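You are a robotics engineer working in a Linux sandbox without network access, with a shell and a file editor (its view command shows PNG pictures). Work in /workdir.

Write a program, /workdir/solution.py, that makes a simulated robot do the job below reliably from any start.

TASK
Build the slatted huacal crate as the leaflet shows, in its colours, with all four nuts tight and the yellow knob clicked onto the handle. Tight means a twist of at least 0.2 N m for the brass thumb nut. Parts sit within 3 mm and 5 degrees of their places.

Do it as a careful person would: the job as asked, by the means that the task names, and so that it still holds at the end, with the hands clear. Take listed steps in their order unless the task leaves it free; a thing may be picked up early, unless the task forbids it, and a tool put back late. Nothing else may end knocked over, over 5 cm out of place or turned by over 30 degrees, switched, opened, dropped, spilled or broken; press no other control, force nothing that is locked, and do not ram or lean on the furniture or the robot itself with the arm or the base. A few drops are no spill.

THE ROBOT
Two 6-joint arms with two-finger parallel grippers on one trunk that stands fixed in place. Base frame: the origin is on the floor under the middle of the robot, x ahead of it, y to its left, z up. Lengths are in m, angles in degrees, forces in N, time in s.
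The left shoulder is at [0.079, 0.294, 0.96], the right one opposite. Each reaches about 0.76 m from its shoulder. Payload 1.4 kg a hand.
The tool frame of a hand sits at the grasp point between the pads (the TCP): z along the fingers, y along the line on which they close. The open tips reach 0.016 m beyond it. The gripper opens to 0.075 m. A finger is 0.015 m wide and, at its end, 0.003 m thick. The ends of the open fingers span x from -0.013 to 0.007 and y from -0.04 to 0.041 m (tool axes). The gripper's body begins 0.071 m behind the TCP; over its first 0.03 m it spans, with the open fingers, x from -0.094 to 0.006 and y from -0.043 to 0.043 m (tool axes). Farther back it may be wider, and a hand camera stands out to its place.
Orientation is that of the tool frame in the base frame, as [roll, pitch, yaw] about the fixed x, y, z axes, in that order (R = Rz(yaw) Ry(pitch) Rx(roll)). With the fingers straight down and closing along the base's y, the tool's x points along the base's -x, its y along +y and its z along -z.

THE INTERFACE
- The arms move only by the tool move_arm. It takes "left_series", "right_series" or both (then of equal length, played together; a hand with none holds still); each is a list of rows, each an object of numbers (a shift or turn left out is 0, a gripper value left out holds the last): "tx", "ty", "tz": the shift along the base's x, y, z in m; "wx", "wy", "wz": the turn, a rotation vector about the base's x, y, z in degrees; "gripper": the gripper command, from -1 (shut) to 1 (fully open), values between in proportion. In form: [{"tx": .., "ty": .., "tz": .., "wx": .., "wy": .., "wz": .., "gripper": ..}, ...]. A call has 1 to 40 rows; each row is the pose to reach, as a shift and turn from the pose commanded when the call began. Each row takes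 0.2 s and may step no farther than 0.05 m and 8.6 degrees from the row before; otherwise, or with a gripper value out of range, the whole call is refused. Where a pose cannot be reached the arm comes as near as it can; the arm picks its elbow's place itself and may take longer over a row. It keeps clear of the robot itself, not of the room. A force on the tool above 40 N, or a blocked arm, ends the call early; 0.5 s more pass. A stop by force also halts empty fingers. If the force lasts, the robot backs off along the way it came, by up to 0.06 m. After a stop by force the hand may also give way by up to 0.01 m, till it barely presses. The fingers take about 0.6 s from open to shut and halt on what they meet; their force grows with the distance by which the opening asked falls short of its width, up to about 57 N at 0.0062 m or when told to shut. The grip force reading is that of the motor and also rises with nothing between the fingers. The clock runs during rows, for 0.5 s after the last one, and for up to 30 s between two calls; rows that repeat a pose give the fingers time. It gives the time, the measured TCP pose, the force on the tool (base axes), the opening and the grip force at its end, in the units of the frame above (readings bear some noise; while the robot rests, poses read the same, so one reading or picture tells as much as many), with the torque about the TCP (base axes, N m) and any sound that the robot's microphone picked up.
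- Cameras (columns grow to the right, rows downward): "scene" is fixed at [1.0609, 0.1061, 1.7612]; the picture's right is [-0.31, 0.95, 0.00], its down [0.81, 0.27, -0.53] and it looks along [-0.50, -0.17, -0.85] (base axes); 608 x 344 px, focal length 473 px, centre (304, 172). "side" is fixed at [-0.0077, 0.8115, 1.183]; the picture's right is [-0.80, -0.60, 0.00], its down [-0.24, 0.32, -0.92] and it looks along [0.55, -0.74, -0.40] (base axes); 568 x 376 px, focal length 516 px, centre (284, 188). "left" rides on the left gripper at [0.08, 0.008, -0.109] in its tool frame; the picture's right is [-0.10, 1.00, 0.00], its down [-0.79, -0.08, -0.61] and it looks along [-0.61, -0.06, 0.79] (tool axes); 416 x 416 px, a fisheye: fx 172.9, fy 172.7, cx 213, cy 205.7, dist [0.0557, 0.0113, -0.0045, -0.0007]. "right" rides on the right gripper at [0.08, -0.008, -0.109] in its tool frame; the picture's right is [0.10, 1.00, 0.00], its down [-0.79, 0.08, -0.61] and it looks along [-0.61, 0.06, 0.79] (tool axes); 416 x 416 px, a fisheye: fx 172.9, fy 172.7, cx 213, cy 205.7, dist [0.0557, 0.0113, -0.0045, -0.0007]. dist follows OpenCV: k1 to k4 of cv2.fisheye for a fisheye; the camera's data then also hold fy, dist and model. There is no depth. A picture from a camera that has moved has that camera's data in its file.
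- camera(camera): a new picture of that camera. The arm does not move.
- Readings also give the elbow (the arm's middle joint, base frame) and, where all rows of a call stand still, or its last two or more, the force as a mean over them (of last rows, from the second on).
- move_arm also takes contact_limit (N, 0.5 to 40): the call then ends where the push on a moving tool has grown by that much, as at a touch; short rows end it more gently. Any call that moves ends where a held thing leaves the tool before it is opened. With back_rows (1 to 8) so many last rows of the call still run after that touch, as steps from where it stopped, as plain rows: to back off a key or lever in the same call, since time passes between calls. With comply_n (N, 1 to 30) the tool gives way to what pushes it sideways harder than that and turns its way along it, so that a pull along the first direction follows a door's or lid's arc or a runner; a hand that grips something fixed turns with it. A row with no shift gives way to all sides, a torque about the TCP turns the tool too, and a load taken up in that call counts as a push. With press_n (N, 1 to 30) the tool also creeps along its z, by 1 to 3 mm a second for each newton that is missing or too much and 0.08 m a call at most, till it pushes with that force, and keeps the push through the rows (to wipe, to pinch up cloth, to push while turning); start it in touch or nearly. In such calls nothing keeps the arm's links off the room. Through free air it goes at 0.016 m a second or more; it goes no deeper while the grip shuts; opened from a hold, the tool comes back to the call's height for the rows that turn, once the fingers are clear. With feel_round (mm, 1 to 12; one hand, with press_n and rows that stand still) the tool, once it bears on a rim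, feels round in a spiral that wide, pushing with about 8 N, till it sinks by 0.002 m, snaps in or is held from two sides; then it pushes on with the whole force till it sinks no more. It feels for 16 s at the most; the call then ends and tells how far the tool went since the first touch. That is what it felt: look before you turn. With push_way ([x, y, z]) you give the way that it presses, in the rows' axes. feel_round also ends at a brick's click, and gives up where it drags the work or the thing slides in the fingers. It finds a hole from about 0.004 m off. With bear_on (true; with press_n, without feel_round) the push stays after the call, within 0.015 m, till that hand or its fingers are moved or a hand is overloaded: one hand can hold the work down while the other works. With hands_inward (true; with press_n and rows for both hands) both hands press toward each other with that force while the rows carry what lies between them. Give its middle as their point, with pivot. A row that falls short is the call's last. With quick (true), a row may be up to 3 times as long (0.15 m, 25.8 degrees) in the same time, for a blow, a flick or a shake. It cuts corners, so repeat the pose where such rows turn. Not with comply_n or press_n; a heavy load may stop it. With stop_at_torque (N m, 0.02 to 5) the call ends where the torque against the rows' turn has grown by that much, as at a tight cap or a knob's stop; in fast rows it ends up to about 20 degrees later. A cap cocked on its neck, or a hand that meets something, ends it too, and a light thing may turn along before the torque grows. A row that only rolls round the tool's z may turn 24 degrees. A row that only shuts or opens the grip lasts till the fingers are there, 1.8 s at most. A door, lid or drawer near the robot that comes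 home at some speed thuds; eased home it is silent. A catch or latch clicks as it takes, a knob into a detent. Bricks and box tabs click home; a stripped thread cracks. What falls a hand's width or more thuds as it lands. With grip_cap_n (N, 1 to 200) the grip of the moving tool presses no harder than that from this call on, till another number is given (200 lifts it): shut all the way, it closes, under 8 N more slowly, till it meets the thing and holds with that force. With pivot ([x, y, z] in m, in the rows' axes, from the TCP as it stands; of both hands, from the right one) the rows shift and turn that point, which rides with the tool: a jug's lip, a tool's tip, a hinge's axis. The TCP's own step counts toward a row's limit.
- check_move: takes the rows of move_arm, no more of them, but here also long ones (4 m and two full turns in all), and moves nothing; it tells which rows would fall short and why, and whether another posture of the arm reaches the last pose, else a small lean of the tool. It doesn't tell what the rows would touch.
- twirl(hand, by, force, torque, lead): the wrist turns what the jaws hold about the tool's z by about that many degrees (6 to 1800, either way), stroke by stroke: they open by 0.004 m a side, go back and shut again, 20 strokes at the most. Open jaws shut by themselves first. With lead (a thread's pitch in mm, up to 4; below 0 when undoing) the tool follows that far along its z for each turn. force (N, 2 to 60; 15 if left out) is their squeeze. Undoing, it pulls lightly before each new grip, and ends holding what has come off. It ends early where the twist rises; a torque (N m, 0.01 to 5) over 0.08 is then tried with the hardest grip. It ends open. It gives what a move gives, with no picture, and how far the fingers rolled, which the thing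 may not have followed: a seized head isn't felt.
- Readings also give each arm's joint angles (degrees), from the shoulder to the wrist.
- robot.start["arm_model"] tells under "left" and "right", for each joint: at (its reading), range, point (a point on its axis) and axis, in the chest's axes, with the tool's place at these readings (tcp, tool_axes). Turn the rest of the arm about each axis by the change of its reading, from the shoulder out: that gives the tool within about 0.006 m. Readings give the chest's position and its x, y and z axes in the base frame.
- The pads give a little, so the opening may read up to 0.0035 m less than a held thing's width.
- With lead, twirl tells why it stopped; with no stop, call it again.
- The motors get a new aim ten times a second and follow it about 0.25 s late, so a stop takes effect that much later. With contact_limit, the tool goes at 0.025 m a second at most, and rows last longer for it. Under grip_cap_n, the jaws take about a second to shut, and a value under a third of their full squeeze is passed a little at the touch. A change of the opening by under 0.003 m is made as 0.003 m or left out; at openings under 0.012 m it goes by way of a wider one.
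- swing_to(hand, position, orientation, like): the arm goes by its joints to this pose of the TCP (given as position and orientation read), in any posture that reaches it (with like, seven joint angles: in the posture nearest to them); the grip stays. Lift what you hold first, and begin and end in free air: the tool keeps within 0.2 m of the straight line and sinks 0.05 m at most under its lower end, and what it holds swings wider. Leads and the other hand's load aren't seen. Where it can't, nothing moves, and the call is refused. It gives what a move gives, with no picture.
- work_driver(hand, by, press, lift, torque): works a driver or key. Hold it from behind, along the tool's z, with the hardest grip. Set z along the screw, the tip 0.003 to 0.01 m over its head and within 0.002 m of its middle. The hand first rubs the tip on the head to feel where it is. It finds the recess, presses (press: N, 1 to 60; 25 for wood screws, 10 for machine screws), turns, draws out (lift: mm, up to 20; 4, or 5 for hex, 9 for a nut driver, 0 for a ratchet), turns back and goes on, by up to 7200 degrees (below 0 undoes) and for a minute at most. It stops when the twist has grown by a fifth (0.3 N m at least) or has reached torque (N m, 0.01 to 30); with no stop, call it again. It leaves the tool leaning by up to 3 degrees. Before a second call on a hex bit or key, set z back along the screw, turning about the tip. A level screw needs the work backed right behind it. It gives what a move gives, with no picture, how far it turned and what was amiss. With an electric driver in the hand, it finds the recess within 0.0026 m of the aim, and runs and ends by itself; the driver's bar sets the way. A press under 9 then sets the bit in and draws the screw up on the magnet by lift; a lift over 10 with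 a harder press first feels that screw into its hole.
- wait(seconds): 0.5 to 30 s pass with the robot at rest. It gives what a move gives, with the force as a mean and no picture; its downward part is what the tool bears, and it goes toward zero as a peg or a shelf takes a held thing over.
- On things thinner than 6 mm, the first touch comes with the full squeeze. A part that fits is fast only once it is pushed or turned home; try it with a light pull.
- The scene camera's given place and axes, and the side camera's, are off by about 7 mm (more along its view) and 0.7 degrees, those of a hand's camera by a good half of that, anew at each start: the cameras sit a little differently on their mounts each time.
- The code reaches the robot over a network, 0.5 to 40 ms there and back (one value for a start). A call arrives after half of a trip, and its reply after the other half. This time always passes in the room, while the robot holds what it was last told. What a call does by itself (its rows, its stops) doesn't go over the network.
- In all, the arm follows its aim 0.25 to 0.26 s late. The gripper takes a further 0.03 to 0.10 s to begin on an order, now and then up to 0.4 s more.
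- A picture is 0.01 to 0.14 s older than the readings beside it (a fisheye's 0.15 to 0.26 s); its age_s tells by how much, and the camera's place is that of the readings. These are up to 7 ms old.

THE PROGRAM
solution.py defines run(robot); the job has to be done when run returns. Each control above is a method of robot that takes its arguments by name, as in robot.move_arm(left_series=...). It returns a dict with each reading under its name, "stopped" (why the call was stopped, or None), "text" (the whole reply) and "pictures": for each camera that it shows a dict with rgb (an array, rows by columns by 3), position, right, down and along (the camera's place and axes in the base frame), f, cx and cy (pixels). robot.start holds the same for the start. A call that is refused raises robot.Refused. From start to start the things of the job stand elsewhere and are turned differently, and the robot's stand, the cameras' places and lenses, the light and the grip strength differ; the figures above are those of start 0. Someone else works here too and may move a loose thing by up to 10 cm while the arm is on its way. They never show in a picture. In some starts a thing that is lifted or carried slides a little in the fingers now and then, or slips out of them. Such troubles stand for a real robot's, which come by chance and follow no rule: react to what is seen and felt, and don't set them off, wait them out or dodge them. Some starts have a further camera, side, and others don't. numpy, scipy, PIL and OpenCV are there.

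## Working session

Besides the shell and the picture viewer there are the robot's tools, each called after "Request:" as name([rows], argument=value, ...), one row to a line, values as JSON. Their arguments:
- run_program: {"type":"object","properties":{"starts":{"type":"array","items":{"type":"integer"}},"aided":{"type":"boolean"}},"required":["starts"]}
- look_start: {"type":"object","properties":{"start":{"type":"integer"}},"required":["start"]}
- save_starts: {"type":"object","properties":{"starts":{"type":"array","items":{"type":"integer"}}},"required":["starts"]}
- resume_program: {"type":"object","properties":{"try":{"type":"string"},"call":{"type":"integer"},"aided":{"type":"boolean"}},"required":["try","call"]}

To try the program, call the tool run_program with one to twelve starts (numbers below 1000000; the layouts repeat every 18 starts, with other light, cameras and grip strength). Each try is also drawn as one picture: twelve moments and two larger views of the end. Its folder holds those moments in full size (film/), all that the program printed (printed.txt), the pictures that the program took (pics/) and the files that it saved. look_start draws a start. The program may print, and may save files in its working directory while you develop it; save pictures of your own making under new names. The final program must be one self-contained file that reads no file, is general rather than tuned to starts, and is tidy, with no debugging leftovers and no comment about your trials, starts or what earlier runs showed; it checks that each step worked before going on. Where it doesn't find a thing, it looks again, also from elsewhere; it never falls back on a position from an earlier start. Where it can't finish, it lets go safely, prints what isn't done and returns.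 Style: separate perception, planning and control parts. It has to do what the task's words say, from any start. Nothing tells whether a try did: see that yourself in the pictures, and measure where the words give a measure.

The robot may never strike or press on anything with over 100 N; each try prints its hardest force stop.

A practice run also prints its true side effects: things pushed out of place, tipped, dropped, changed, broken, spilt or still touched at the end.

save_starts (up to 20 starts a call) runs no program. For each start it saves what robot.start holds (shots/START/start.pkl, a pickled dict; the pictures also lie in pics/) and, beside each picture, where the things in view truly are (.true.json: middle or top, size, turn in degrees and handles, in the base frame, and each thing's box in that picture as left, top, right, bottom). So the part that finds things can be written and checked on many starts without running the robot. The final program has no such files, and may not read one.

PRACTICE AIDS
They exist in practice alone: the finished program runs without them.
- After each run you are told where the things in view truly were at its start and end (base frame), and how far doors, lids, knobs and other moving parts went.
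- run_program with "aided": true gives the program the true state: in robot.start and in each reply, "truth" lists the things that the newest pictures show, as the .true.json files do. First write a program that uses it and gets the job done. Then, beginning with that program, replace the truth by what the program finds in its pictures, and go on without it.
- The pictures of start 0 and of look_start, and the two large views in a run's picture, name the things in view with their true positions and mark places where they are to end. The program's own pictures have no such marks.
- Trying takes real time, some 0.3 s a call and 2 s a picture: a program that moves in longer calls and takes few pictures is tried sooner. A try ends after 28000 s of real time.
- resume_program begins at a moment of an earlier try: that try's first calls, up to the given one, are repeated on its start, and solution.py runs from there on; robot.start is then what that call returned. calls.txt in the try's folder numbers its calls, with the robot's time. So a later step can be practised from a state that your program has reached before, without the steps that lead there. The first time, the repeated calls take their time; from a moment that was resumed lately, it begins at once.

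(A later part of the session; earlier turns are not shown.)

```bash
cd /workdir && cat src/h_control.py src/j_job.py
```

```text
# --------------------------------------------------------------------------------------
# Control: one arm
# --------------------------------------------------------------------------------------

FULL_OPENING = 0.075


def ran_through(reading):
    return not reading['stopped'] and 'as far as the arm can' not in reading['text']


def heard(reading, sound):
    return sound in str(reading.get('heard', ''))


def move_together(hands, aims):
    """Take both hands' commands evenly to new poses in the same time."""
    steps = [difference(hand.aim, aim) for hand, aim in zip(hands, aims)]
    count = min(30, max(len(line(hand.aim, aim, 0.008, 0.03)) for hand, aim in zip(hands, aims)))
    series = {}
    for hand, step in zip(hands, steps):
        series.update(hand.rows([displaced(hand.aim, step * min(1, k / count)) for k in range(1, count + 3)]))
    reading = hands[0].robot.move_arm(**series)
    for hand, aim in zip(hands, aims):
        hand.take_reading(reading, aim if ran_through(reading) else None)
    return reading


class Hand:
    """Moves the true tool along poses, making up for the soft joints, and keeps track of what it holds."""

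    def __init__(self, robot, side):
        self.robot, self.side, self.model = robot, side, ArmModel(side)
        self.reading = robot.start
        self.aim = self._read_pose()
        self.lag = np.zeros(6)
        self.mount = camera_mount(View(robot.start['pictures'][side]), self.aim, self.opening)
        self.load, self.grasp, self.shut, self.errand = [], None, False, self.aim

    def _read_pose(self):
        turn = Rotation.from_euler('xyz', self.reading[self.side + '_orientation'], degrees=True)
        return pose(self.reading[self.side + '_position'], turn.as_matrix())

    @property
    def joints(self):
        return self.model.chain.inverse(self._read_pose(), or_stretched=True)

    @property
    def tool(self):
        return self.model.tool(self.joints)

    @property
    def opening(self):
        return self.reading[self.side + '_grip_width']

    @property
    def force(self):
        return np.array(self.reading[self.side + '_force'])

    @property
    def torque(self):
        return np.array(self.reading[self.side + '_torque'])

    def view(self):
        view = View(self.robot.camera(camera=self.side)['pictures'][self.side])
        view.pose = self.tool @ self.mount
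        hide_gripper(view, self.tool, self.opening)
        return view

    def take_reading(self, reading, aim=None):
        """Without an aim, the call has ended somewhere on its way and the arm rests there."""
        self.reading = reading
        self.aim = displaced(self._read_pose(), self.lag) if aim is None else aim
        self.carry(self.load)

    def carry(self, load):
        """The bodies that go with the tool, each with its pose in the tool's frame; the gripped one first."""
        self.load = load
        for body, hold in load:
            body.pose = self.tool @ hold

    @property
    def hold(self):
        return self.load[0][1]

    def correct(self, change=None):
        """Add what a picture says about the tool's pose here, or forget all that on leaving for elsewhere."""
        self.model.drift = np.eye(4) if change is None else change @ self.model.drift
        self.carry(self.load)

    def forget_tilt(self):
        """A picture tells the tool's place far better than its tilt, so only the place is handed on to the next one."""
        place = self.tool[:3, 3]
        self.correct()
        self.correct(pose(place - self.tool[:3, 3]))

    def rows(self, aims, opening=None):
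        rows = []
        for aim in aims:
            step = difference(self.aim, aim)
            rows.append(dict(zip(('tx', 'ty', 'tz', 'wx', 'wy', 'wz'), np.r_[step[:3], np.degrees(step[3:])].tolist())))
            if opening is not None:
                rows[-1]['gripper'] = float(np.clip(2 * opening / FULL_OPENING - 1, -1, 1))
        return {self.side + '_series': rows}

    def _send(self, aims, opening=None, **options):
        reading = self.robot.move_arm(**self.rows(aims, opening), **options)
        self.take_reading(reading, aims[-1] if ran_through(reading) else None)
        return not reading['stopped'] and norm(difference(self.aim, aims[-1]) * np.repeat([1, 0.1], 3)) < 0.01

    def _nominal(self, T):
        q = self.model.joints(T)
        if np.isnan(q).any():
            raise Setback('a pose is out of reach')
        return self.model.chain.forward(q)

    def _command(self, T):
        """The aim that makes up for the lag, as far as the wrist's range allows."""
        aim, chain = displaced(self._nominal(T), self.lag), self.model.chain
        q = chain.inverse(aim)
        wrist = np.clip(q[3:], 0.994 * chain.low[3:], 0.994 * chain.high[3:])
        return chain.forward(np.r_[q[:3], wrist]) if np.abs(wrist - q[3:]).max() > 0 else aim

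    def follow(self, poses, touching=False, **options):
        """One row for each pose. What a free move ends short by is added to the next ones."""
        aims = [self.aim]
        for T in poses:
            aims += list(line(aims[-1], self._command(T), 0.048, math.radians(25 if 'quick' in options else 8.4)))
        for first in range(1, len(aims), 20):
            if not self._send(aims[first:first + 20], **options):
                return False
        if not touching:
            goal = self._nominal(poses[-1])
            self.lag = difference(goal, aims[-1]) + 0.7 * difference(self._read_pose(), goal)
        return True

    def must_follow(self, poses, **options):
        if not self.follow(poses, **options):
            raise Setback(f'the {self.side} arm was stopped: {self.reading["stopped"] or "out of reach"}')

    def move(self, T, pace=0.02, **options):
        self.must_follow([*line(self.tool, T, pace, 5 * pace), T], **options)

    def settle(self, T, tolerance=0.001, tries=4):
        for _ in range(tries):
            error = difference(self.tool, T)
            if norm(error[:3]) < tolerance and norm(error[3:]) < 8 * tolerance:
                return
            self.must_follow([T, T])

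    def approach(self, T, tolerance=0.0007):
        """Bring the load to a pose always from the same side: the first joint has play that its reading doesn't show."""
        aside = 0.005 * self.model.sign * rot_z(self.model.bearing(T[:3, 3]))[:, 1]
        for _ in range(2):
            self.must_follow([shifted(T, k * aside) for k in (1, 1, 0.5, 0.2, 0, 0)])
            if norm(lead_offsets(self.load[0][0], T @ self.hold)[:, :2], axis=1).max() < tolerance:
                return

    def grip(self, opening, force=200):
        self.shut = opening == 0
        self._send([self.aim], opening, grip_cap_n=force)
        if self.shut:
            self._send([self.aim] * 2)


# --------------------------------------------------------------------------------------
# The job
# --------------------------------------------------------------------------------------

MOST_STEPS, MOST_SETBACKS = 150, 9


def take_shots(hands, poses):
    shots = []
    for hand in hands:
        for spec in poses:
            T = mirrored(hand, *spec)
            hand.follow([*hand.model.swing(hand.tool, T, 0.04), T], opening=0)
            shots.append(Shot(hand))
    return shots


def map_shots(hands, shots):
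    """Calibrate both arms by the survey shots; returns the parts that they show."""
    rough = [(shot, slats) for shot in shots for slats in [rough_slats(shot.view)] if slats]
    Calibration(hands, [shot for shot, _ in rough]).by_edges([slats for _, slats in rough], (7, 6, 4, 3, 2, 1.5))
    calibration = Calibration(hands, shots)
    for shot, T in zip(shots, calibration.cameras(calibration.errors)):
        shot.view.pose = T
        shot.found = find(shot.view, KIT)
    for gate in (0, 0.02, 0.01):
        calibration.by_pairs(gate)
    bodies = [body.may_slide(0.01, 0.05) for body in merge_findings(shots)]
    calibration.by_edges([[b for b in bodies if norm(b.position - shot.view.pose[:3, 3]) < 0.5] for shot in shots],
                         (6, 4, 3, 2, 1.5))
    return bodies


def survey(hands):
    """Look over the table from above, and from more places if the floor doesn't show."""
    shots = []
    for poses in (SURVEY, SECOND_SURVEY + (PARK,)):
        shots += take_shots(hands, poses)
        bodies = map_shots(hands, shots)
        if any(body.kind == 'floor' for body in bodies):
            return Scene(bodies, *table_maps([shot.view for shot in shots], bodies))
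    return None


def area_of(states, outline, margin):
    area = np.zeros(MAP_SIZE, np.uint8)
    for points in placed(np.asarray(states), outline):
        cv2.fillConvexPoly(area, cv2.convexHull(np.column_stack(cells(points)[::-1]).astype(np.int32)), 1)
    return cv2.dilate(area, disc(margin)) > 0


class Job:
    """Decides on the next step from what is known to be done."""

    def __init__(self, hands, scene):
        self.hands, self.scene, self.worker = hands, scene, Worker(hands, scene)
        near_edge = MAP_CORNER[0] + MAP_CELL * scene.table[:, cells((0, 0))[1]].argmax()
        self.station = np.array([max(0.37, near_edge + 0.08), 0.035, math.pi / 2])
        self.tight, self.rest_home, self.setbacks = set(), None, 0

    def usual_takers(self, body):
        grasps = GRASPS[body.kind]
        if body.kind == 'rod':
            return [(hand, grasps.poses[g], grasps.widths[g])
                    for _, hand, g, _ in self.rod_options(pose_of(self.station))]
        return [(hand, grasps.poses[g], grasps.widths[g]) for hand in self.hands for g in np.argsort(grasps.costs)[:4]]

    def shift(self, body, wanted, reserved, later=None):
        """Move a part to a better spot, the rod together with its rest, or set a fallen one up; False if there is no way to."""
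        if body.unsure:
            self.worker.inspect(body)
            return True
        if body.tipped:
            if self.set_up(body, reserved):
                return True
            wanted = righting_takers(self.hands, body)
        for rest in [rest for rest in self.scene.of_kind('rest') if lies_on(body, rest)]:
            body, wanted = rest, [(hand, inv(rest.pose) @ body.pose @ T, width) for hand, T, width in wanted]
        if body.kind == 'rest' and self.rest_home is None:
            self.rest_home = body.pose.copy()
        relay = plan_relay(self.scene, self.hands, body, wanted, reserved, later)
        if relay:
            hand, grasp, spot = relay
            self.worker.pick(hand, body, grasp)
            self.worker.put(hand, pose(spot[:3, 3], (spot @ grasps_of(body).poses[grasp] @ hand.hold)[:3, :3]))
            return True
        drag = plan_finger_drag(self.scene, self.hands, body) if body.kind in LAYERS and not body.tipped else None
        if drag:
            self.worker.drag(drag[0], body, *drag[1:])
        return bool(drag)

    def set_up(self, body, reserved):
        """Turn a fallen part by a quarter toward upright; False if no hand can do that where it lies."""
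        righting = plan_righting(self.scene, self.hands, body, reserved)
        if righting:
            hand, body.pose, grasp, goal = righting
            self.worker.pick(hand, body, grasp)
            self.worker.put(hand, goal)
        return bool(righting)

    def put_down(self, hand):
        """Put what a hand holds on the nearest free spot."""
        load = [body for body, _ in hand.load]
        reserved = area_of([state_of(self.scene.crate.pose), self.station], DECK_OUTLINE, 0.02)
        spots = free_spots(self.scene, load[0], load, reserved)
        spots[:, 2, 3] += max(0.0, 0.002 - apply(inv(hand.hold), TIP_CORNERS)[:, 2].min())
        poses = spots @ inv(hand.hold)
        costs = reach_costs(hand.model, poses) + 5 * norm(poses[:, :3, 3] - hand.tool[:3, 3], axis=1)
        best = np.argsort(costs)[:300]
        costs = costs[best] + grasp_costs(hand.model, Room(self.scene, load), poses[best],
                                          np.full(len(best), hand.opening + 0.002))
        if not np.isfinite(costs).any():
            raise Setback('there is no room to put a part down')
        self.worker.put(hand, spots[best[costs.argmin()]])

    def bring_floor(self):
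        """Clear one part out of the floor's way, or pull the floor nearer to its station. False once it is there."""
        scene, state = self.scene, state_of(self.scene.crate.pose)
        pull, passed = None, [state]
        if station_miss(state, self.station) > 1:
            for strokes in plan_floor_strokes(scene, self.hands, self.station)[:40]:
                pull = plan_post_pull(scene, self.hands, *strokes[0])
                if pull:
                    passed = np.vstack([states for _, _, states in strokes])
                    break
            else:
                raise Setback('the floor is out of reach')
        around = area_of([self.station], DECK_OUTLINE, 0.02)
        in_the_way = around | area_of(passed, DECK_OUTLINE, 0.003)
        reserved = area_of(np.vstack([passed, np.linspace(state, self.station, 8)]), DECK_OUTLINE, 0.045)
        later = later_room(scene, pose_of(self.station))
        blockers = [b for b in scene.loose if in_the_way[cells(apply(b.pose, b.shape.edges[:, :3]))].any()
                    or not pull and b.kind != 'rest' and norm(b.position[:2] - self.station[:2]) < 0.22
                    and boxed_in(self.hands, later, b)]
        blockers = [next((rod for rod in scene.of_kind('rod') if lies_on(rod, b)), b) for b in blockers]
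        for body in sorted(dict.fromkeys(blockers), key=lambda b: (b.kind != 'rod', b.position[0])):
            if self.shift(body, self.usual_takers(body), reserved, later):
                return True
            log('  cannot shift', body.kind)  # dev
        if pull:
            self.worker.pull_floor(*pull, np.r_[strokes[0][1], 0], strokes[0][2][-1])
        return bool(pull)

    def fetch(self, kind, options):
        """Pick up a part for the cheapest of the options (cost, hand, grasp, place) and return hand and place.

        Where none can be had so, bring one nearer and return None."""
        scene, grasps = self.scene, GRASPS[kind]
        for hand in [hand for hand in self.hands if hand.load]:
            fitting = [o for o in options if hand.load[0][0].kind == kind and o[1] is hand and o[2] == hand.grasp]
            if fitting and (self.setbacks % 3 or kind == 'rod'):
                return hand, min(fitting, key=lambda o: o[0])[3]
            return self.put_down(hand)
        if not scene.of_kind(kind):
            self.worker.look_round(kind)
        bodies = scene.of_kind(kind)
        if not bodies or not options:
            raise Setback(f'there is no {kind} part to be had')
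        upright = [body for body in bodies if not (body.tipped or body.unsure)]
        costs = {(hand, body): pick_costs(hand, scene, body) for hand in self.hands for body in upright}
        picks = [(cost + costs[hand, body][g], hand, body, g, place) for cost, hand, g, place in options
                 for body in upright]
        cost, *pick = min(picks, key=lambda p: p[0], default=[np.inf])
        if np.isfinite(cost):
            self.worker.pick(*pick[:3])
            return pick[0], pick[3]
        best = sorted(options, key=lambda o: o[0] + grasps.costs[o[2]])
        wanted = [(h, grasps.poses[g], grasps.widths[g]) for hand in self.hands
                  for _, h, g, _ in [o for o in best if o[1] is hand][:6]]
        reserved = area_of([state_of(scene.crate.pose)], DECK_OUTLINE, 0.02)
        for body in sorted(bodies, key=lambda b: min(hand.model.distance(b.position) for hand in self.hands)):
            if self.shift(body, wanted, reserved):
                return None
        raise Setback(f'no {kind} part is within reach')

    def add_slat(self, kind, places):
        crate, grasps = self.scene.crate, GRASPS[kind]
        room = Room(self.scene, [body for hand in self.hands for body, _ in hand.load])
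        options = [(lowest_release(hand.model, room, crate.pose @ place, grasps.poses[g], grasps.widths[g])[1],
                    hand, g, place)
                   for hand in self.hands for place in places for g in np.flatnonzero(grasps.costs < 0.8)]
        taken = self.fetch(kind, [option for option in options if np.isfinite(option[0])])
        if taken:
            self.worker.thread(*taken)

    def add_nut(self, seats):
        crate, grasps, options = self.scene.crate, GRASPS['nut'], []
        for hand, seat, (first, lean) in itertools.product(self.hands, seats, enumerate(LEANS)):
            stroke = len(plan_stroke(hand.model, crate, seat, grasps.poses[first])) if 18 <= lean <= 39 else 0
            if stroke >= 22:
                options += [(20 / stroke, hand, g, seat) for g in range(first, len(grasps.costs), len(LEANS))]
        taken = self.fetch('nut', options)
        if taken:
            self.worker.start_nut(*taken)

    def turner(self, seat):
        """The hand that best turns the nut at this seat."""
        crate = self.scene.crate
        return max(self.hands, key=lambda hand: len(plan_stroke(hand.model, crate, seat, NUT_GRIP))
                   - 100 * hand.model.distance(apply(crate.pose, seat[:3, 3])))

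    def tighten_nuts(self, numbers):
        hand = self.turner(NUT_SEATS[numbers[0]])
        helper = self.worker.other(hand)
        self.worker.hold_crate(helper)
        for number in [n for n in numbers if self.turner(NUT_SEATS[n]) is hand]:
            if self.worker.tighten(hand, NUT_SEATS[number], helper):
                self.tight.add(number)
            else:
                self.scene.crate.take_off(NUT_SEATS[number], 0.01)
                self.scene.crate.add('nut', STARTED_NUTS[number])
        self.worker.release_crate(helper)

    def rod_options(self, crate_pose):
        """The hand leans so far that its camera sees the rod's tip between the fingers."""
        grasps = GRASPS['rod']
        options = [(sliding_cost(hand.model, crate_pose @ seat, 'rod', inv(T), ROD_L + 0.01), hand, g, seat)
                   for hand in self.hands for seat in ROD_SEATS for g, T in enumerate(grasps.poses)
                   if LEANS[g] > 30 and (crate_pose @ seat)[1, 0] * hand.model.sign < 0]
        return [option for option in options if np.isfinite(option[0])]

    def add_rod(self):
        taken = self.fetch('rod', self.rod_options(self.scene.crate.pose))
        if taken:
            self.worker.insert_rod(*taken)

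    def add_knob(self, rod_seat):
        crate, grasps = self.scene.crate, GRASPS['knob']
        hand = next(hand for hand in self.hands if (crate.pose @ rod_seat)[1, 0] * hand.model.sign > 0)
        options = [(sliding_cost(hand.model, crate.pose @ rod_seat @ KNOB_SEAT, 'knob', round_hold(T), SPIGOT + 0.03),
                    hand, g, rod_seat)
                   for g, T in enumerate(grasps.poses) if round_hold(T)[2, 0] < -0.3]
        taken = self.fetch('knob', [option for option in options if np.isfinite(option[0])])
        if taken:
            self.worker.click_on(*taken)

    def rest_is_home(self):
        return self.rest_home is None or any(norm(difference(rest.pose,
                                                             self.rest_home) * np.repeat([1, 0.1], 3)) < 0.025
                                             for rest in self.scene.of_kind('rest'))

    def return_rest(self):
        """The rod's rest goes back to where it stood; the crate makes room for it first."""
        scene, grasps, home = self.scene, GRASPS['rest'], self.rest_home
        place, outline = [state_of(home)], rim(REST_L / 2, REST_W / 2)
        if area_of(place, outline, 0.035)[cells(apply(scene.crate.pose, DECK_OUTLINE))].any():
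            return self.worker.move_crate(*plan_crate_move(scene, self.hands, area_of(place, outline, 0.055)))
        room = Room(scene, scene.of_kind('rest'))
        options = [(cost, hand, g, home) for hand in self.hands
                   for g, cost in enumerate(grasp_costs(hand.model, room, home @ grasps.poses, grasps.widths))
                   if np.isfinite(cost)]
        taken = self.fetch('rest', options)
        if taken:
            self.worker.put(*taken)

    def tasks(self):
        """What is left to do, in the leaflet's order: a name and an action that brings it a step further."""
        crate = self.scene.crate
        for layer, kind in enumerate(LAYERS):
            places = crate.free(slat_places(layer))
            if places:
                yield f'layer {layer + 1} of the slats', functools.partial(self.add_slat, kind,
                                                                           places + [T @ HALF_TURN for T in places])
        for seat, started in zip(NUT_SEATS, STARTED_NUTS):
            if not crate.free([started]):
                yield 'running a nut down', functools.partial(self.worker.run_down, self.turner(seat), seat)
        if crate.free(NUT_SEATS):
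            yield 'setting the nuts on', functools.partial(self.add_nut, crate.free(NUT_SEATS))
        if len(self.tight) < len(POSTS):
            yield 'tightening the nuts', functools.partial(self.tighten_nuts,
                                                           sorted(set(range(len(POSTS))) - self.tight))
        if not crate.place_of('rod'):
            yield 'the handle rod', self.add_rod
        if not crate.place_of('knob'):
            yield 'the knob', lambda: self.add_knob(crate.place_of('rod')[0])
        if not self.rest_is_home():
            yield "putting the rod's rest back", self.return_rest

    def step(self):
        """Do the next thing that the job needs. False when nothing is left."""
        if not (self.scene.crate.parts or any(hand.load for hand in self.hands)) and self.bring_floor():
            return True
        for _, action in self.tasks():
            action()
            return True
        return False

    def work(self, refusal):
        """Go on step by step till all is done, or till setbacks leave no hope of getting further."""
        for _ in range(MOST_STEPS):
            before = len(self.scene.crate.parts), len(self.tight)
            try:
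                if not self.step():
                    return
            except (Setback, refusal) as setback:
                print(f'Setback: {setback}')
                log('SETBACK', self.hands[0].robot.n, setback)  # dev
                self.setbacks += 1
                for hand in self.worker.away if self.setbacks > 1 else []:
                    hand.model.troubles.append(hand.errand)
                for hand in sorted(self.hands, key=lambda hand: not hand.load):
                    with contextlib.suppress(Setback, refusal):
                        self.worker.back_off(hand)
            if (len(self.scene.crate.parts), len(self.tight)) > before:
                self.setbacks = 0
                for hand in self.hands:
                    hand.model.troubles.clear()
            if self.setbacks >= MOST_SETBACKS:
                return

    def finish(self, refusal):
        """Put down what is still held, and take the hands clear."""
        for hand in sorted(self.hands, key=lambda hand: not hand.load):
            with contextlib.suppress(Setback, refusal):
                if hand.load:
                    self.put_down(hand)
            with contextlib.suppress(Setback, refusal):
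                if hand.load:
                    self.worker.let_go(hand)
                    self.worker.withdraw(hand)
                self.worker.park(hand)


def run(robot):
    hands = [Hand(robot, side) for side in ('left', 'right')]
    scene = survey(hands)
    if scene is None:
        print("Nothing is done: the crate's floor was not found.")
        return
    job = Job(hands, scene)
    try:
        job.work(robot.Refused)
    except Exception as error:
        log(traceback.format_exc())  # dev
        print(f'Stopped by an error: {error!r}')
    job.finish(robot.Refused)
    left = list(dict.fromkeys(name for name, _ in job.tasks()))
    print(f"Not done: {', '.join(left)}." if left else 'The crate is built.')
```

```bash
cd /workdir && cat src/i_skills.py
```

```text
# --------------------------------------------------------------------------------------
# Control: handling parts
# --------------------------------------------------------------------------------------

PARK = ((0.26, 0.44, 0.97), 25, 8)
SURVEY = (((0.33, 0.45, 0.95), 75, 10), ((0.52, 0.50, 0.93), 15, 35), ((0.55, 0.27, 0.93), 10, 35),
          ((0.48, 0.08, 0.95), -25, 28), ((0.32, 0.08, 0.95), -85, 10), ((0.36, 0.28, 0.93), -50, 5), PARK)
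SECOND_SURVEY = (((0.44, 0.40, 0.88), 40, 15), ((0.46, 0.22, 0.95), -10, 15), ((0.30, 0.30, 0.90), 0, 0),
                 ((0.42, 0.56, 0.90), 60, 25))
TIGHT = 0.38
SEARCH = [radius * rot_z(math.radians(angle))[:2, 0] for radius, angles in
          ((0.0, (0,)), (0.0013, (0, 180, 120, 300, 240, 60)), (0.0026, (0, 180, 45, 225, 135, 315)))
          for angle in angles]


def mirrored(hand, position, heading, lean):
    """A pose that is given for the left hand, for either hand."""
    sign = hand.model.sign
    return hand_pose(np.array(position) * (1, sign, 1), heading * sign, lean)


def has_moved(before, body):
    step = difference(before, body.pose)
    return norm(step[:3]) > 0.012 or norm(step[3:]) > 0.12


class Worker:
    """Single moves with the hands, each guided and checked by the hand's camera."""

    def __init__(self, hands, scene):
        self.hands, self.scene = hands, scene
        self.away = []

    def other(self, hand):
        return next(h for h in self.hands if h is not hand)

    def room(self, hand):
        return Room(self.scene, [body for body, _ in hand.load])

    def travel(self, hand, goal, opening=None, beside=None):
        """The other hand gets out of the way first, unless the two are to work beside each other."""
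        for other in [h for h in self.away if h not in (hand, beside)]:
            self.park(other)
        self.away = [h for h in self.hands if h in (hand, beside)]
        self.go(hand, goal, opening)

    def go(self, hand, goal, opening=None):
        hand.errand = goal
        self.come_free(hand)
        if norm(goal[:3, 3] - hand.tool[:3, 3]) > 0.08:
            hand.correct()
        corners = [hand.tool] + plan_route(hand, self.room(hand), goal, max(hand.opening, opening or 0))
        poses = []
        for A, B in zip(corners, corners[1:]):
            if np.abs(A - B).max() > 1e-6:
                poses += [*hand.model.swing(A, B, 0.03 if hand.load else 0.04), B]
        hand.must_follow(poses or [goal], opening=opening)

    def park(self, hand):
        self.go(hand, mirrored(hand, *PARK))
        self.away = [h for h in self.away if h is not hand]

    def watch(self, hand, body):
        """Look, and give up the step if the body isn't where it was planned for."""
        before = body.pose.copy()
        view = self.scene.look(hand, body)
        if body not in self.scene.bodies or has_moved(before, body):
            raise Setback(f'the {body.kind} part is not where it was')
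        return view

    def close_in(self, hand, body, grasp, opening, hover=HOVER, beside=None):
        """Bring the fingers to a tool pose that is given in the body's frame."""
        self.travel(hand, backed(body.pose @ grasp, hover), opening, beside)
        self.watch(hand, body)
        hand.move(backed(body.pose @ grasp, 0.02))
        hand.settle(backed(body.pose @ grasp, 0.02), 0.002, 1)
        self.watch(hand, body)
        hand.settle(backed(body.pose @ grasp, 0.018), 0.0012, 3)
        hand.move(backed(body.pose @ grasp, 0.002), 0.007)
        hand.settle(body.pose @ grasp, 0.0012, 2)

    def withdraw(self, hand, distance=HOVER):
        T = first_in_range(hand.model, [backed(hand.tool, share * distance) for share in (1, 0.7, 0.4)], hand.tool)
        if T is not None:
            hand.move(T, 0.015)

    def pick(self, hand, body, grasp):
        T, width = grasps_of(body).poses[grasp], grasps_of(body).widths[grasp]
        load = [body] + [b for b in self.scene.of_kind('rod') if body.kind == 'rest' and lies_on(b, body)]
        wide = Room(self.scene, load).fits_hand(np.array([backed(body.pose @ T, d) for d in (0, 0.015, 0.03)]),
                                                width + PLAY_WIDE).all()
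        log('pick', hand.side, body.kind, body.position.round(3), 'grasp', apply(T, PAD)[0].round(3), np.degrees(np.arccos(-T[2, 2])).round(), wide, 't', hand.reading['time_s'])  # dev
        self.close_in(hand, body, T, width + (PLAY_WIDE if wide else PLAY_NARROW))
        log('    at', (own_step(body.pose @ T, hand.tool)[:3] * 1e3).round(1))  # dev
        hand.grip(0)
        log('    width', hand.opening, width)  # dev
        if not -0.006 < hand.opening - width < 0.003:
            hand.grip(width + PLAY_WIDE)
            self.withdraw(hand)
            self.scene.look(hand, body)
            body.unsure = (body.kind, 1) in FALLEN
            raise Setback(f'the grasp on the {body.kind} part failed')
        hold = round_hold(T) if body.kind in ROUND and not body.tipped else inv(T)
        hold[:3, 3] = apply(inv(hand.tool), body.position) * (1, 0, 1)
        hand.carry([(b, hold @ inv(body.pose) @ b.pose) for b in load])
        hand.grasp = None if body.tipped else grasp
        hand.move(shifted(hand.tool, 0.016 * UP), 0.006)
        self.withdraw(hand, 0.03)

    def let_go(self, hand, play=PLAY_NARROW):
        hand.carry([])
        hand.grip(hand.opening + play + 0.002)

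    def put(self, hand, goal):
        body = hand.load[0][0]
        log('put', hand.side, body.kind, goal[:3, 3].round(3), np.degrees(yaw_of(goal)).round())  # dev
        self.travel(hand, backed(goal @ inv(hand.hold), HOVER))
        self.scene.look(hand)
        T = goal @ inv(hand.hold)
        hand.move(shifted(T, 0.012 * UP), 0.012)
        hand.settle(shifted(T, 0.006 * UP), 0.002, 2)
        hand.move(shifted(T, -0.002 * UP), 0.003, touching=True)
        self.let_go(hand)
        for carried in [body] + [b for b in self.scene.loose if b is not body and lies_on(b, body)]:
            self.scene.lay(carried)
        self.withdraw(hand)
        if body.tipped:
            self.inspect(body)
        else:
            self.watch(hand, body)

    def pull_floor(self, hand, T, shift, outcome):
        crate = self.scene.crate
        log('pull', hand.side, T[:3, 3].round(3), shift, 'from', state_of(crate.pose), 'to', outcome, 't', hand.reading['time_s'])  # dev
        self.close_in(hand, crate, inv(crate.pose) @ T, 0.032)
        hand.grip(0, 15)
        if hand.opening > 0.002:
            hand.move(shifted(hand.tool, shift), 0.012)
            crate.pose = pose_of(outcome)
        hand.grip(0.032)
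        self.withdraw(hand, 0.06)
        self.scene.look(hand, crate)
        log('    now', state_of(crate.pose))  # dev

    def drag(self, hand, body, T, shift, outcome):
        """Pull a slat over the table with the shut fingertips pressed into one of its holes."""
        log('drag', hand.side, body.kind, T[:3, 3].round(3), shift, 'from', state_of(body.pose), 'to', outcome, 't', hand.reading['time_s'])  # dev
        self.close_in(hand, body, inv(body.pose) @ T, 0.0)
        pressed = shifted(hand.tool, -0.012 * UP)
        hand.must_follow([*line(hand.tool, pressed, 0.004, 1), *line(pressed, shifted(pressed, shift), 0.01, 1)],
                         touching=True)
        body.pose = pose_of(outcome)
        hand.move(shifted(hand.tool, HOVER * UP), 0.015)
        self.scene.look(hand, body)
        log('    now', state_of(body.pose))  # dev

    # ---- slats onto the posts ----

    def fitted(self, body, place):
        self.scene.loose.remove(body)
        self.scene.crate.add(body.kind, place)
        for hand in self.hands:
            hand.carry([])

    def offsets(self, body, place):
        return lead_offsets(body, self.scene.crate.pose @ place)

    def tool_for(self, hand, place, gap, aside=(0, 0)):
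        """The tool's pose that holds its load this far short of a place on the crate. A rod is swung aside, not shifted."""
        kind = hand.load[0][0].kind
        shift = leads(kind)[1] @ (*aside, gap)
        return self.scene.crate.pose @ place @ (swung if kind == 'rod' else pose)(shift) @ inv(hand.hold)

    def line_up(self, hand, place, lift):
        """Bring the load's holes over their posts at this height."""
        for _ in range(5):
            offsets = self.offsets(hand.load[0][0], place) - lift * UP
            log('    over', (offsets * 1e3).round(1).ravel())  # dev
            if norm(offsets[:, :2], axis=1).max() < 0.0008 and np.abs(offsets[:, 2]).max() < 0.004:
                return
            T = self.tool_for(hand, place, lift + 0.004 * (norm(offsets, axis=1).max() > 0.01))
            hand.approach(T)
            self.watch(hand, self.scene.crate)

    def peck(self, hand, place, rim, aside, depth=0.008):
        """Push the load lightly against a rim, and tell how far short of it the load seems to stop."""
        body, T = hand.load[0][0], self.tool_for(hand, place, rim + 0.005, aside)
        back = unit(T[:3, 3] - self.tool_for(hand, place, rim, aside)[:3, 3])
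        gap = self.offsets(body, place)[:, 2].min() - rim
        if gap < 0.002:
            hand.must_follow([shifted(hand.tool, (0.006 - gap) * back)], touching=True)
        if gap < 0.002 or norm(self.offsets(body, place)[:, :2] - aside, axis=1).max() > 0.0008:
            hand.approach(T)
        hand.move(shifted(T, -(0.005 + depth) * back), 0.002, touching=True)
        log('    peck', (np.array(aside) * 1e3).round(1), ((self.offsets(body, place) - rim * UP) * 1e3).round(1).ravel(), hand.force)  # dev
        return self.offsets(body, place)[:, 2].max() - rim

    def lift_off(self, hand, place, rim):
        hand.move(shifted(hand.tool, (rim + 0.006 - self.offsets(hand.load[0][0], place)[:, 2].min()) * UP), 0.006)
        self.scene.look(hand, self.scene.crate)

    def pass_ends(self, hand, place, top):
        """Try the slat here and there till it is on the ends of both posts."""
        for k, aside in enumerate(SEARCH + SEARCH[:7]):
            if k % 3 == 1:
                self.lift_off(hand, place, top)
            if k == 0 or k % 3 == 1:
                self.line_up(hand, place, top + 0.004)
            if self.peck(hand, place, top, 1.4 * aside, 0.013) < -0.006:
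                return
        raise Setback('a slat would not go on the posts')

    def pass_shoulders(self, hand, place, rim):
        """Press the slat on the shoulders below the threads and wobble it till it is past them."""
        body = hand.load[0][0]
        for round_ in range(9):
            if round_ in (3, 6):
                self.lift_off(hand, place, rim)
            T = self.tool_for(hand, place, rim - 0.011)
            hand.must_follow([*wobbling(T, 0.008, round_), *[shifted(T, -0.005 * UP)] * 3], touching=True)
            log('    down', round_, ((self.offsets(body, place)[:, 2] - rim) * 1e3).round(1), np.round(hand.force))  # dev
            if -0.007 < self.offsets(body, place)[:, 2].max() - rim < -0.003:
                hand.move(shifted(T, -0.01 * UP), 0.005, touching=True)
                log('    deeper', ((self.offsets(body, place)[:, 2] - rim) * 1e3).round(1), np.round(hand.force))  # dev
            if self.offsets(body, place)[:, 2].max() - rim < -0.007:
                return
        raise Setback('a slat sticks at the threads')

    def thread(self, hand, place):
        """Set the held slat on two posts and lead it down to its place."""
        crate, body = self.scene.crate, hand.load[0][0]
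        top = POST_TOP - place[2, 3]
        log('thread', hand.side, body.kind, place[:3, 3], 't', hand.reading['time_s'])  # dev
        self.travel(hand, self.tool_for(hand, place, top + 0.022))
        self.watch(hand, crate)
        self.pass_ends(hand, place, top)
        self.pass_shoulders(hand, place, top - THREAD)
        drop, _ = lowest_release(hand.model, self.room(hand), crate.pose @ place, inv(hand.hold), hand.opening + 0.002)
        hand.follow([*line(hand.tool, self.tool_for(hand, place, drop - 0.002), 0.008, 1)], touching=True,
                    contact_limit=15)
        log('    led', drop, (self.offsets(body, place) * 1e3).round(1).ravel())  # dev
        if self.offsets(body, place)[:, 2].max() > drop + 0.007:
            hand.must_follow(wobbling(self.tool_for(hand, place, drop - 0.004), 0.005), touching=True)
            log('    again', drop, (self.offsets(body, place) * 1e3).round(1).ravel())  # dev
        if self.offsets(body, place)[:, 2].max() > drop + 0.007:
            raise Setback('a slat sticks on the posts')
        self.fitted(body, place)
        self.let_go(hand)
        hand.move(shifted(hand.tool, (top + 0.012 - drop) * UP), 0.02)
        view = self.scene.look(hand, crate)
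        crate.take_off(place, 0.005)
        if is_absent(view, Body(body.kind, crate.pose @ place), [crate]):
            self.scene.may_have_fallen(body.kind)
            raise Setback('a slat has missed the posts')
        crate.add(body.kind, place)

    # ---- nuts ----

    def find_post(self, hand, place):
        """A first touch beside the bore tells how low the nut hangs; then try here and there till it sinks."""
        crate, body = self.scene.crate, hand.load[0][0]
        for _ in range(3):
            self.watch(hand, crate)
            self.line_up(hand, place, THREAD + 0.006)
            height = self.peck(hand, place, THREAD, (0, 0.005))
            sight = body.position + NUT_H / 2 * UP - (hand.tool @ hand.mount)[:3, 3]
            hand.carry([(body, inv(hand.tool) @ shifted(body.pose,
                                                        -np.clip(height, -0.005, 0.007) * sight / sight[2]))])
            hand.move(shifted(hand.tool, 0.008 * UP), 0.004)
            hand.approach(self.tool_for(hand, place, THREAD + 0.006))
            self.watch(hand, crate)
            if any(self.peck(hand, place, THREAD, aside) < -0.0027 for aside in SEARCH):
                return
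            hand.move(shifted(hand.tool, 0.012 * UP), 0.004)
        raise Setback('a nut would not go on its post')

    def start_nut(self, hand, seat):
        """Set the held nut on a post and give it a first turn."""
        body = hand.load[0][0]
        places = plan_stroke(hand.model, self.scene.crate, seat, inv(hand.hold))[3:]
        log('nut', hand.side, seat[:3, 3], len(places), 't', hand.reading['time_s'])  # dev
        self.travel(hand, self.tool_for(hand, places[0], THREAD + 0.018))
        self.find_post(hand, places[0])
        hand.must_follow([self.tool_for(hand, place, THREAD - 0.01) for place in places[::2]], touching=True)
        log('    turned', (self.offsets(body, seat)[0] * 1e3).round(1), hand.force, hand.torque)  # dev
        hand.move(shifted(hand.tool, 0.001 * UP), touching=True)
        self.fitted(body, shifted(seat, NUT_TRAVEL * UP))
        self.let_go(hand)
        self.withdraw(hand, 0.025)

    def stroke(self, hand, seat, places, pace, force, torque):
        """Take the nut anew and turn it through these places; the angle turned, and whether the torque stopped it."""
        crate = self.scene.crate
        self.watch(hand, crate)
        hand.settle(crate.pose @ places[0] @ NUT_GRIP, 0.0012, 2)
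        hand.grip(0, force)
        if abs(hand.opening - 2 * NUT_R) > 0.004:
            if hand.opening < 2 * NUT_COLLAR_R:
                crate.take_off(seat, 0.01)
            raise Setback('a nut is not where it should be')
        start, way = hand.tool, [shifted(crate.pose @ place @ NUT_GRIP, -0.001 * UP) for place in places]
        hand.follow([T for A, B in zip(way, way[1:]) for T in line(A, B, 1, pace)], touching=True,
                    stop_at_torque=torque)
        turned = (yaw_of(start) - yaw_of(hand.tool) + 0.3) % (2 * math.pi) - 0.3
        log('    stroke', round(math.degrees(turned)), 'w', hand.opening, hand.force, hand.torque, (hand.reading['stopped'] or '')[:60], (state_of(crate.pose) * (1e3, 1e3, 57.3)).round(1), hand.reading['time_s'], hand.reading.get('heard', ''))  # dev
        stiff = 'torque' in (hand.reading['stopped'] or '') or hand.torque[2] > torque + 0.03
        self.let_go(hand)
        return turned, stiff

    def turn_back(self, hand, places):
        """With the fingers open round the nut, go back to the first of its places."""
        way = self.scene.crate.pose @ places @ NUT_GRIP
        now = np.argmin([norm(rotvec(inv(hand.tool) @ T)) for T in way])
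        hand.must_follow([*way[now::-5], way[0], way[0]], quick=True)

    def reach_nut(self, hand, place, beside=None):
        crate = self.scene.crate
        self.close_in(hand, crate, place @ NUT_GRIP, 2 * NUT_R + PLAY_NARROW + 0.002, 0.03, beside)

    def run_down(self, hand, seat):
        """Turn a nut down its thread till it bears."""
        crate, lift = self.scene.crate, NUT_TRAVEL
        log('run down', hand.side, seat[:3, 3])  # dev
        self.reach_nut(hand, shifted(plan_stroke(hand.model, crate, seat, NUT_GRIP)[0], lift * UP))
        for _ in range(24):
            places = pose(lift * UP) @ plan_stroke(hand.model, crate, seat, NUT_GRIP)
            self.turn_back(hand, places)
            turned, stiff = self.stroke(hand, seat, places[::2], 0.15, 20, 0.12)
            lift = max(0.0, lift - PITCH * turned / (2 * math.pi))
            if stiff:
                break
        self.withdraw(hand, 0.025)
        log('    lift', lift)  # dev
        crate.take_off(seat, 0.01)
        crate.add('nut', seat)

    def tighten(self, hand, seat, helper):
        """Tighten a nut that bears, while the other hand holds the crate; True once it has twice withstood the torque."""
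        places = plan_stroke(hand.model, self.scene.crate, seat, NUT_GRIP)
        strokes = [places[max(0, len(places) // 2 + first):][:7] for first in (-9, -4, 2)]
        log('tighten', hand.side, seat[:3, 3])  # dev
        self.reach_nut(hand, strokes[0][0], helper)
        withstood = 0
        for places in strokes * 3:
            if withstood < 2:
                withstood += self.stroke(hand, seat, places, 0.03, 200, TIGHT)[1]
        self.withdraw(hand, 0.03)
        return withstood == 2

    def hold_crate(self, hand, beside=None):
        """Take the nearer lug and bear down on it a little."""
        self.close_in(hand, self.scene.crate, plan_lug_grasp(hand, self.scene), LUG_W + PLAY_WIDE, beside=beside)
        hand.grip(0)
        log('hold', hand.side, hand.opening)  # dev
        hand.move(shifted(hand.tool, -0.008 * UP), 0.004, touching=True)

    def release_crate(self, hand):
        hand.move(shifted(hand.tool, 0.001 * UP), 0.004, touching=True)
        self.let_go(hand, PLAY_WIDE)
        self.withdraw(hand)

    # ---- the handle ----

    def pass_eye(self, hand, seat, rim, aim):
        """Try the rod here and there till it goes well past a lug's face."""
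        for aside in aim + 1.5 * np.array(SEARCH * 2):
            hand.approach(self.tool_for(hand, seat, rim + 0.007, aside))
            self.watch(hand, self.scene.crate)
            if self.peck(hand, seat, rim, aside, 0.012) < -0.005:
                hand.move(self.tool_for(hand, seat, rim - 0.024, aside), 0.004, touching=True)
                log('      pushed', ((self.offsets(hand.load[0][0], seat)[0] - rim * UP) * 1e3).round(1), hand.force)  # dev
                if self.offsets(hand.load[0][0], seat)[0, 2] < rim - 0.015:
                    return
            hand.move(self.tool_for(hand, seat, rim + 0.007, aside), 0.004, touching=True)
        raise Setback('the rod would not go into an eye')

    def push_rod(self, hand, seat, gap, aim, pace):
        hand.move(self.tool_for(hand, seat, gap, aim), pace, touching=True, contact_limit=12)
        self.watch(hand, self.scene.crate)
        log('      at', (self.offsets(hand.load[0][0], seat)[0] * 1e3).round(1), hand.force)  # dev
        if self.offsets(hand.load[0][0], seat)[0, 2] > gap + 0.016:
            raise Setback('the rod sticks in an eye')

    def insert_rod(self, hand, seat):
        """Lead the held rod through both eyes while the other hand holds the crate."""
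        crate, body, helper = self.scene.crate, hand.load[0][0], self.other(hand)
        first, second = ROD_L - HEAD_L, SPIGOT + LUG_T
        log('rod', hand.side, 't', hand.reading['time_s'])  # dev
        self.travel(hand, self.tool_for(hand, seat, first + 0.025))
        self.hold_crate(helper, hand)
        self.scene.look(helper, crate)
        self.watch(hand, crate)
        self.line_up(hand, seat, first + 0.007)
        # The tip sinks as it presses, so it is aimed a little high.
        aim = ((0.0015 * UP - tip_shift(self.watch(hand, crate), body)) @ leads('rod')[1])[:2]
        self.pass_eye(hand, seat, first, aim)
        for gap in (0.14, 0.085, second + 0.014):
            self.push_rod(hand, seat, gap, aim, 0.01)
        self.pass_eye(hand, seat, second, aim)
        self.push_rod(hand, seat, -0.008, aim, 0.004)
        self.fitted(body, seat)
        self.let_go(hand)
        self.release_crate(helper)
        self.withdraw(hand)

    def find_tip(self, hand, seat):
        """Try the knob here and there till it goes onto the rod's tip; the pictures tell, for the crate may give way instead."""
        self.line_up(hand, seat, SPIGOT + 0.006)
        for aside in SEARCH * 2:
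            self.peck(hand, seat, SPIGOT, 1.3 * aside, 0.012)
            self.watch(hand, self.scene.crate)
            log('      seen', ((self.offsets(hand.load[0][0], seat)[0] - SPIGOT * UP) * 1e3).round(1))  # dev
            if self.offsets(hand.load[0][0], seat)[0, 2] < SPIGOT - 0.003:
                return
        raise Setback("the knob would not go onto the rod's tip")

    def click_on(self, hand, rod_seat):
        """Push the held knob on the rod's tip while the other hand pushes against it at the rod's head."""
        crate, body, seat, helper = self.scene.crate, hand.load[0][0], rod_seat @ KNOB_SEAT, self.other(hand)
        log('knob', hand.side, 't', hand.reading['time_s'])  # dev
        self.travel(hand, self.tool_for(hand, seat, SPIGOT + 0.025))
        self.close_in(helper, crate, rod_seat @ GRASPS['rod'].poses[-1], 2 * HEAD_R + PLAY_WIDE, beside=hand)
        helper.grip(0)
        log('    head', helper.opening)  # dev
        if abs(helper.opening - 2 * HEAD_R) > 0.005:
            raise Setback("the rod's head is not where it should be")
        along = (crate.pose @ rod_seat)[:3, 0]
        helper.move(shifted(helper.tool, 0.008 * along), 0.003, touching=True)
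        self.scene.look(hand, crate)
        self.find_tip(hand, seat)
        if not press_together(hand, helper, along):
            raise Setback('the knob did not click')
        self.fitted(body, seat)
        for step in (self.let_go, self.withdraw):
            step(hand)
            step(helper)

    def move_crate(self, hand, grasp, goal):
        """Slide the finished crate over the table by its handle."""
        crate = self.scene.crate
        log('crate', hand.side, state_of(goal))  # dev
        self.close_in(hand, crate, grasp, 2 * ROD_R + PLAY_WIDE)
        hand.grip(0)
        if abs(hand.opening - 2 * ROD_R) > 0.005:
            raise Setback('the grasp on the handle failed')
        hand.must_follow([shifted(T, 0.003 * UP) for T in line(hand.tool, goal @ grasp, 0.012, 0.05)], touching=True)
        hand.move(shifted(hand.tool, -0.002 * UP), touching=True)
        crate.pose = pose_of(state_of(hand.tool @ inv(grasp)))
        self.let_go(hand, PLAY_WIDE)
        self.withdraw(hand)
        self.scene.look(hand, crate)

    # ---- after a setback ----

    def come_free(self, hand):
        """Let go of whatever a hand holds fast, or draw its load back out of the crate."""
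        if hand.shut and not hand.load:
            self.let_go(hand, PLAY_WIDE)
            self.withdraw(hand)
        elif hand.load:
            body, crate = hand.load[0][0], Room(self.scene, self.scene.loose)
            back, points = body.pose[:3, :3] @ leads(body.kind)[1][:, 2], outline_points(body.shape)
            clear = [d for d in np.arange(0, 0.27, 0.01)
                     if crate.clear(shifted(body.pose, d * back + 0.003 * UP), points, 0)]
            if clear and clear[0] > 0:
                log('  draw back', clear[0])  # dev
                hand.move(shifted(hand.tool, (clear[0] + 0.008) * back), 0.006, touching=True)

    def back_off(self, hand):
        """Get a hand and its load out of whatever they were at."""
        if hand.load and hand.opening < 0.006:
            log('  lost', hand.load[0][0].kind)  # dev
            for body, _ in hand.load:
                self.scene.lose(body)
            hand.carry([])
            hand.grip(0.04)
            self.scene.look(hand)
        if hand.shut:
            self.come_free(hand)
        elif hand in self.away:
            self.withdraw(hand)

    def inspect(self, body):
        """Find a part that may have fallen over anew, from close above."""
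        look = plan_inspection(self.scene, self.hands, body)
        log('inspect', body.kind, body.position, look and look[0].side)  # dev
        body.unsure = False
        if look:
            self.travel(*look, 0.04)
            self.scene.lose(body)
            self.scene.look(look[0])
            if body.kind in self.scene.missing():
                raise Setback(f'the {body.kind} part is not where it was')

    def look_round(self, wanted):
        """Look over the table from one place after another till a part of this kind turns up."""
        for specs, hand in itertools.product((SURVEY, SECOND_SURVEY),
                                             sorted(self.hands, key=lambda hand: hand not in self.away)):
            for spec in specs:
                if wanted in self.scene.missing():
                    with contextlib.suppress(Setback):
                        self.travel(hand, mirrored(hand, *spec))
                        self.scene.look(hand)
        if wanted in self.scene.missing():
            self.scene.may_have_fallen(wanted)


def press_together(hand, helper, along):
    """Push the hands toward each other, harder and harder, while both stay where they are; True at a snap."""
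    pair, ways = (hand, helper), (-along, along)
    starts, aims = [h.tool for h in pair], [h.aim for h in pair]
    pushes, snapped = [np.zeros(6), np.zeros(6)], False
    for _ in range(14):
        errors = [difference(h.tool, T) for h, T in zip(pair, starts)]
        closed = (errors[0] - errors[1])[:3] @ along
        errors[0][:3] -= closed * along
        for h, push, error, way in zip(pair, pushes, errors, ways):
            push += 0.8 * error + np.r_[0.007 * way + 0.0007 * h.force[2] * UP, 0, 0, 0]
        reading = move_together(pair, [displaced(T, push) for T, push in zip(aims, pushes)])
        log('    press %.1f' % (closed * 1e3), hand.force, helper.force, (errors[0][:3] * 1e3).round(1), (errors[1][:3] * 1e3).round(1), (reading['stopped'] or '')[:70], reading.get('heard'))  # dev
        snapped = heard(reading, 'snap') or heard(reading, 'click')
        if snapped or not ran_through(reading) or norm(hand.force) > 35:
            break
    move_together(pair, aims)
    log('    eased %.1f' % (1e3 * (difference(hand.tool, starts[0]) - difference(helper.tool, starts[1]))[:3] @ along), hand.force, helper.force)  # dev
    return snapped


def wobbling(T, size, round_=0):
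    """Poses that cross over a pose to and fro and twist a little, in a way that changes from round to round."""
    phases = (np.arange(1, 17) + 16 * round_) * math.pi / 4
    return [displaced(T, size * np.r_[math.sin(a) * rot_z(0.18 * a)[:, 0], 0, 0, 4.4 * math.sin(0.69 * a)])
            for a in phases] + [T]
```

```bash
cd /workdir && cat tmp/cl.py tmp/jl.py; python3 tmp/cl.py 031_start73 1158 1168 | cut -c1-260; python3 tmp/jl.py 031_start73 1158 1168
```

```text
import pickle,sys,numpy as np
np.set_printoptions(suppress=True,linewidth=200)
run,a,b=sys.argv[1],int(sys.argv[2]),int(sys.argv[3]); f=open(f'/workdir/runs/{run}/log.pkl','rb')
while True:
    try: n,name,kw,r=pickle.load(f)
    except EOFError: break
    if n>b: break
    if n<a or name=='camera': continue
    for s in ('left','right'):
        if s+'_series' in kw:
            rows=kw[s+'_series']; l=rows[-1]
            print(n,s[0],len(rows),'cmd',*['%.0f'%(l.get(k,0)*1e3) for k in('tx','ty','tz')],'/',*['%.0f'%l.get(k,0) for k in('wx','wy','wz')],'g%.2f'%l['gripper'] if 'gripper' in l else '','pos',*['%.1f'%(x*1e3) for x in r[s+'_position']],'yaw %.1f'%r[s+'_orientation'][2],'F',*['%.0f'%x for x in r[s+'_force']],'T',*r[s+'_torque'],'w %.1f'%(r[s+'_grip_width']*1e3),(r['stopped'] or '')[:70])
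import pickle,sys,numpy as np
run,a,b=sys.argv[1],int(sys.argv[2]),int(sys.argv[3]); f=open(f'/workdir/runs/{run}/log.pkl','rb')
while True:
    try: n,name,kw,r=pickle.load(f)
    except EOFError: break
    if n>b: break
    if n<a or name=='camera': continue
    for s in ('left','right'):
        if s+'_series' in kw: print(n,s[0],len(kw[s+'_series']),r[s+'_joint angles'],r[s+'_position'],r[s+'_orientation'],r[s+'_force'],(r['text'].split('\n')[0] if len(sys.argv)>4 else '')[:260])
1158 l 3 cmd 0 0 -0 / 0 -0 -11  pos 534.0 90.2 878.9 yaw 150.7 F -2 0 0 T 0.0 -0.02 0.0 w 35.0 
1159 l 1 cmd 0 0 0 / 0 0 0 g-1.00 pos 534.2 90.8 878.9 yaw 150.9 F -0 -0 0 T 0.0 -0.03 0.1 w 25.1 
1160 l 2 cmd 0 0 0 / 0 0 0  pos 534.2 90.8 878.9 yaw 150.9 F -1 -1 0 T 0.03 -0.01 0.09 w 25.1 
1161 l 18 cmd 0 2 -2 / 1 -0 -24  pos 534.4 90.4 879.2 yaw 148.2 F 2 -0 0 T -0.13 0.16 0.0 w 25.1 stopped in row 6 (left hand): the torque grew by the amount asked; the
1162 l 1 cmd 0 0 0 / 0 0 0 g-0.04 pos 534.5 90.7 878.9 yaw 147.5 F 1 0 -0 T 0.0 -0.02 0.03 w 36.0 
1163 l 3 cmd -4 3 29 / 0 -0 -1  pos 530.4 94.4 903.5 yaw 146.6 F 0 0 -0 T -0.02 -0.02 0.02 w 36.0 
1164 l 11 cmd -207 -106 5 / -2 1 19 g-0.01 pos 428.4 24.8 943.4 yaw 160.1 F 5 3 2 T -0.28 0.29 0.08 w 35.7 
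1165 l 4 cmd -7 3 44 / -0 0 -0  pos 424.0 31.3 949.7 yaw 159.8 F 3 3 -5 T -0.01 0.07 0.07 w 35.7 
1166 r 1 cmd 0 0 0 / 0 0 0 g0.36 pos 384.1 -43.8 898.4 yaw -119.2 F -3 -2 2 T 0.49 -0.43 0.1 w 51.2 
1167 r 4 cmd -6 -12 51 / 0 0 -0  pos 374.4 -54.0 913.9 yaw -120.3 F -1 -1 -0 T 0.11 -0.04 -0.06 w 51.2 
1168 l 15 cmd -152 409 23 / -2 10 45  pos 258.6 425.0 984.5 yaw -155.9 F -0 0 0 T 0.0 0.0 -0.01 w 36.0 
1158 l 3 [23.7, 50.8, 0.0, 54.7, 54.4, 88.2, -5.2] [0.534, 0.0902, 0.8789] [179.9, 20.2, 150.7] [-1.8, 0.2, 0.5] 
1159 l 1 [23.6, 50.8, 0.0, 54.7, 54.4, 88.1, -5.2] [0.5342, 0.0908, 0.8789] [180.0, 20.3, 150.9] [-0.3, -0.5, 0.0] 
1160 l 2 [23.6, 50.8, 0.0, 54.7, 54.4, 88.1, -5.2] [0.5342, 0.0908, 0.8789] [180.0, 20.3, 150.9] [-1.4, -0.7, 0.2] 
1161 l 18 [23.5, 50.9, 0.0, 54.4, 54.6, 87.0, -7.8] [0.5344, 0.0904, 0.8792] [-179.8, 20.3, 148.2] [1.6, -0.3, 0.5] 
1162 l 1 [23.5, 50.9, 0.0, 54.4, 54.6, 86.8, -8.5] [0.5345, 0.0907, 0.8789] [-179.9, 20.3, 147.5] [0.6, 0.2, -0.3] 
1163 l 3 [23.3, 49.6, 0.0, 51.1, 59.5, 86.7, -9.4] [0.5304, 0.0944, 0.9035] [179.9, 20.1, 146.6] [0.5, 0.3, -0.4] 
1164 l 11 [37.6, 33.5, 0.0, 69.4, 57.3, 96.5, 16.6] [0.4284, 0.0248, 0.9434] [179.7, 20.8, 160.1] [5.4, 2.9, 1.7] 
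1165 l 4 [37.7, 33.5, 0.0, 67.7, 60.7, 97.9, 16.6] [0.424, 0.0313, 0.9497] [177.8, 19.6, 159.8] [3.3, 3.4, -5.4] 
1166 r 1 [35.0, 17.1, 0.0, 106.1, 28.6, 75.9, -22.6] [0.3841, -0.0438, 0.8984] [178.9, 31.2, -119.2] [-3.4, -2.2, 2.0] 
1167 r 4 [34.5, 15.1, 0.0, 104.2, 35.2, 75.9, -22.6] [0.3744, -0.054, 0.9139] [177.5, 28.9, -120.3] [-0.6, -0.7, -0.1] 
1168 l 15 [-33.7, -7.3, 0.0, 109.5, 68.5, 85.3, -9.5] [0.2586, 0.425, 0.9845] [-176.9, 10.0, -155.9] [-0.1, 0.1, 0.0] 
```

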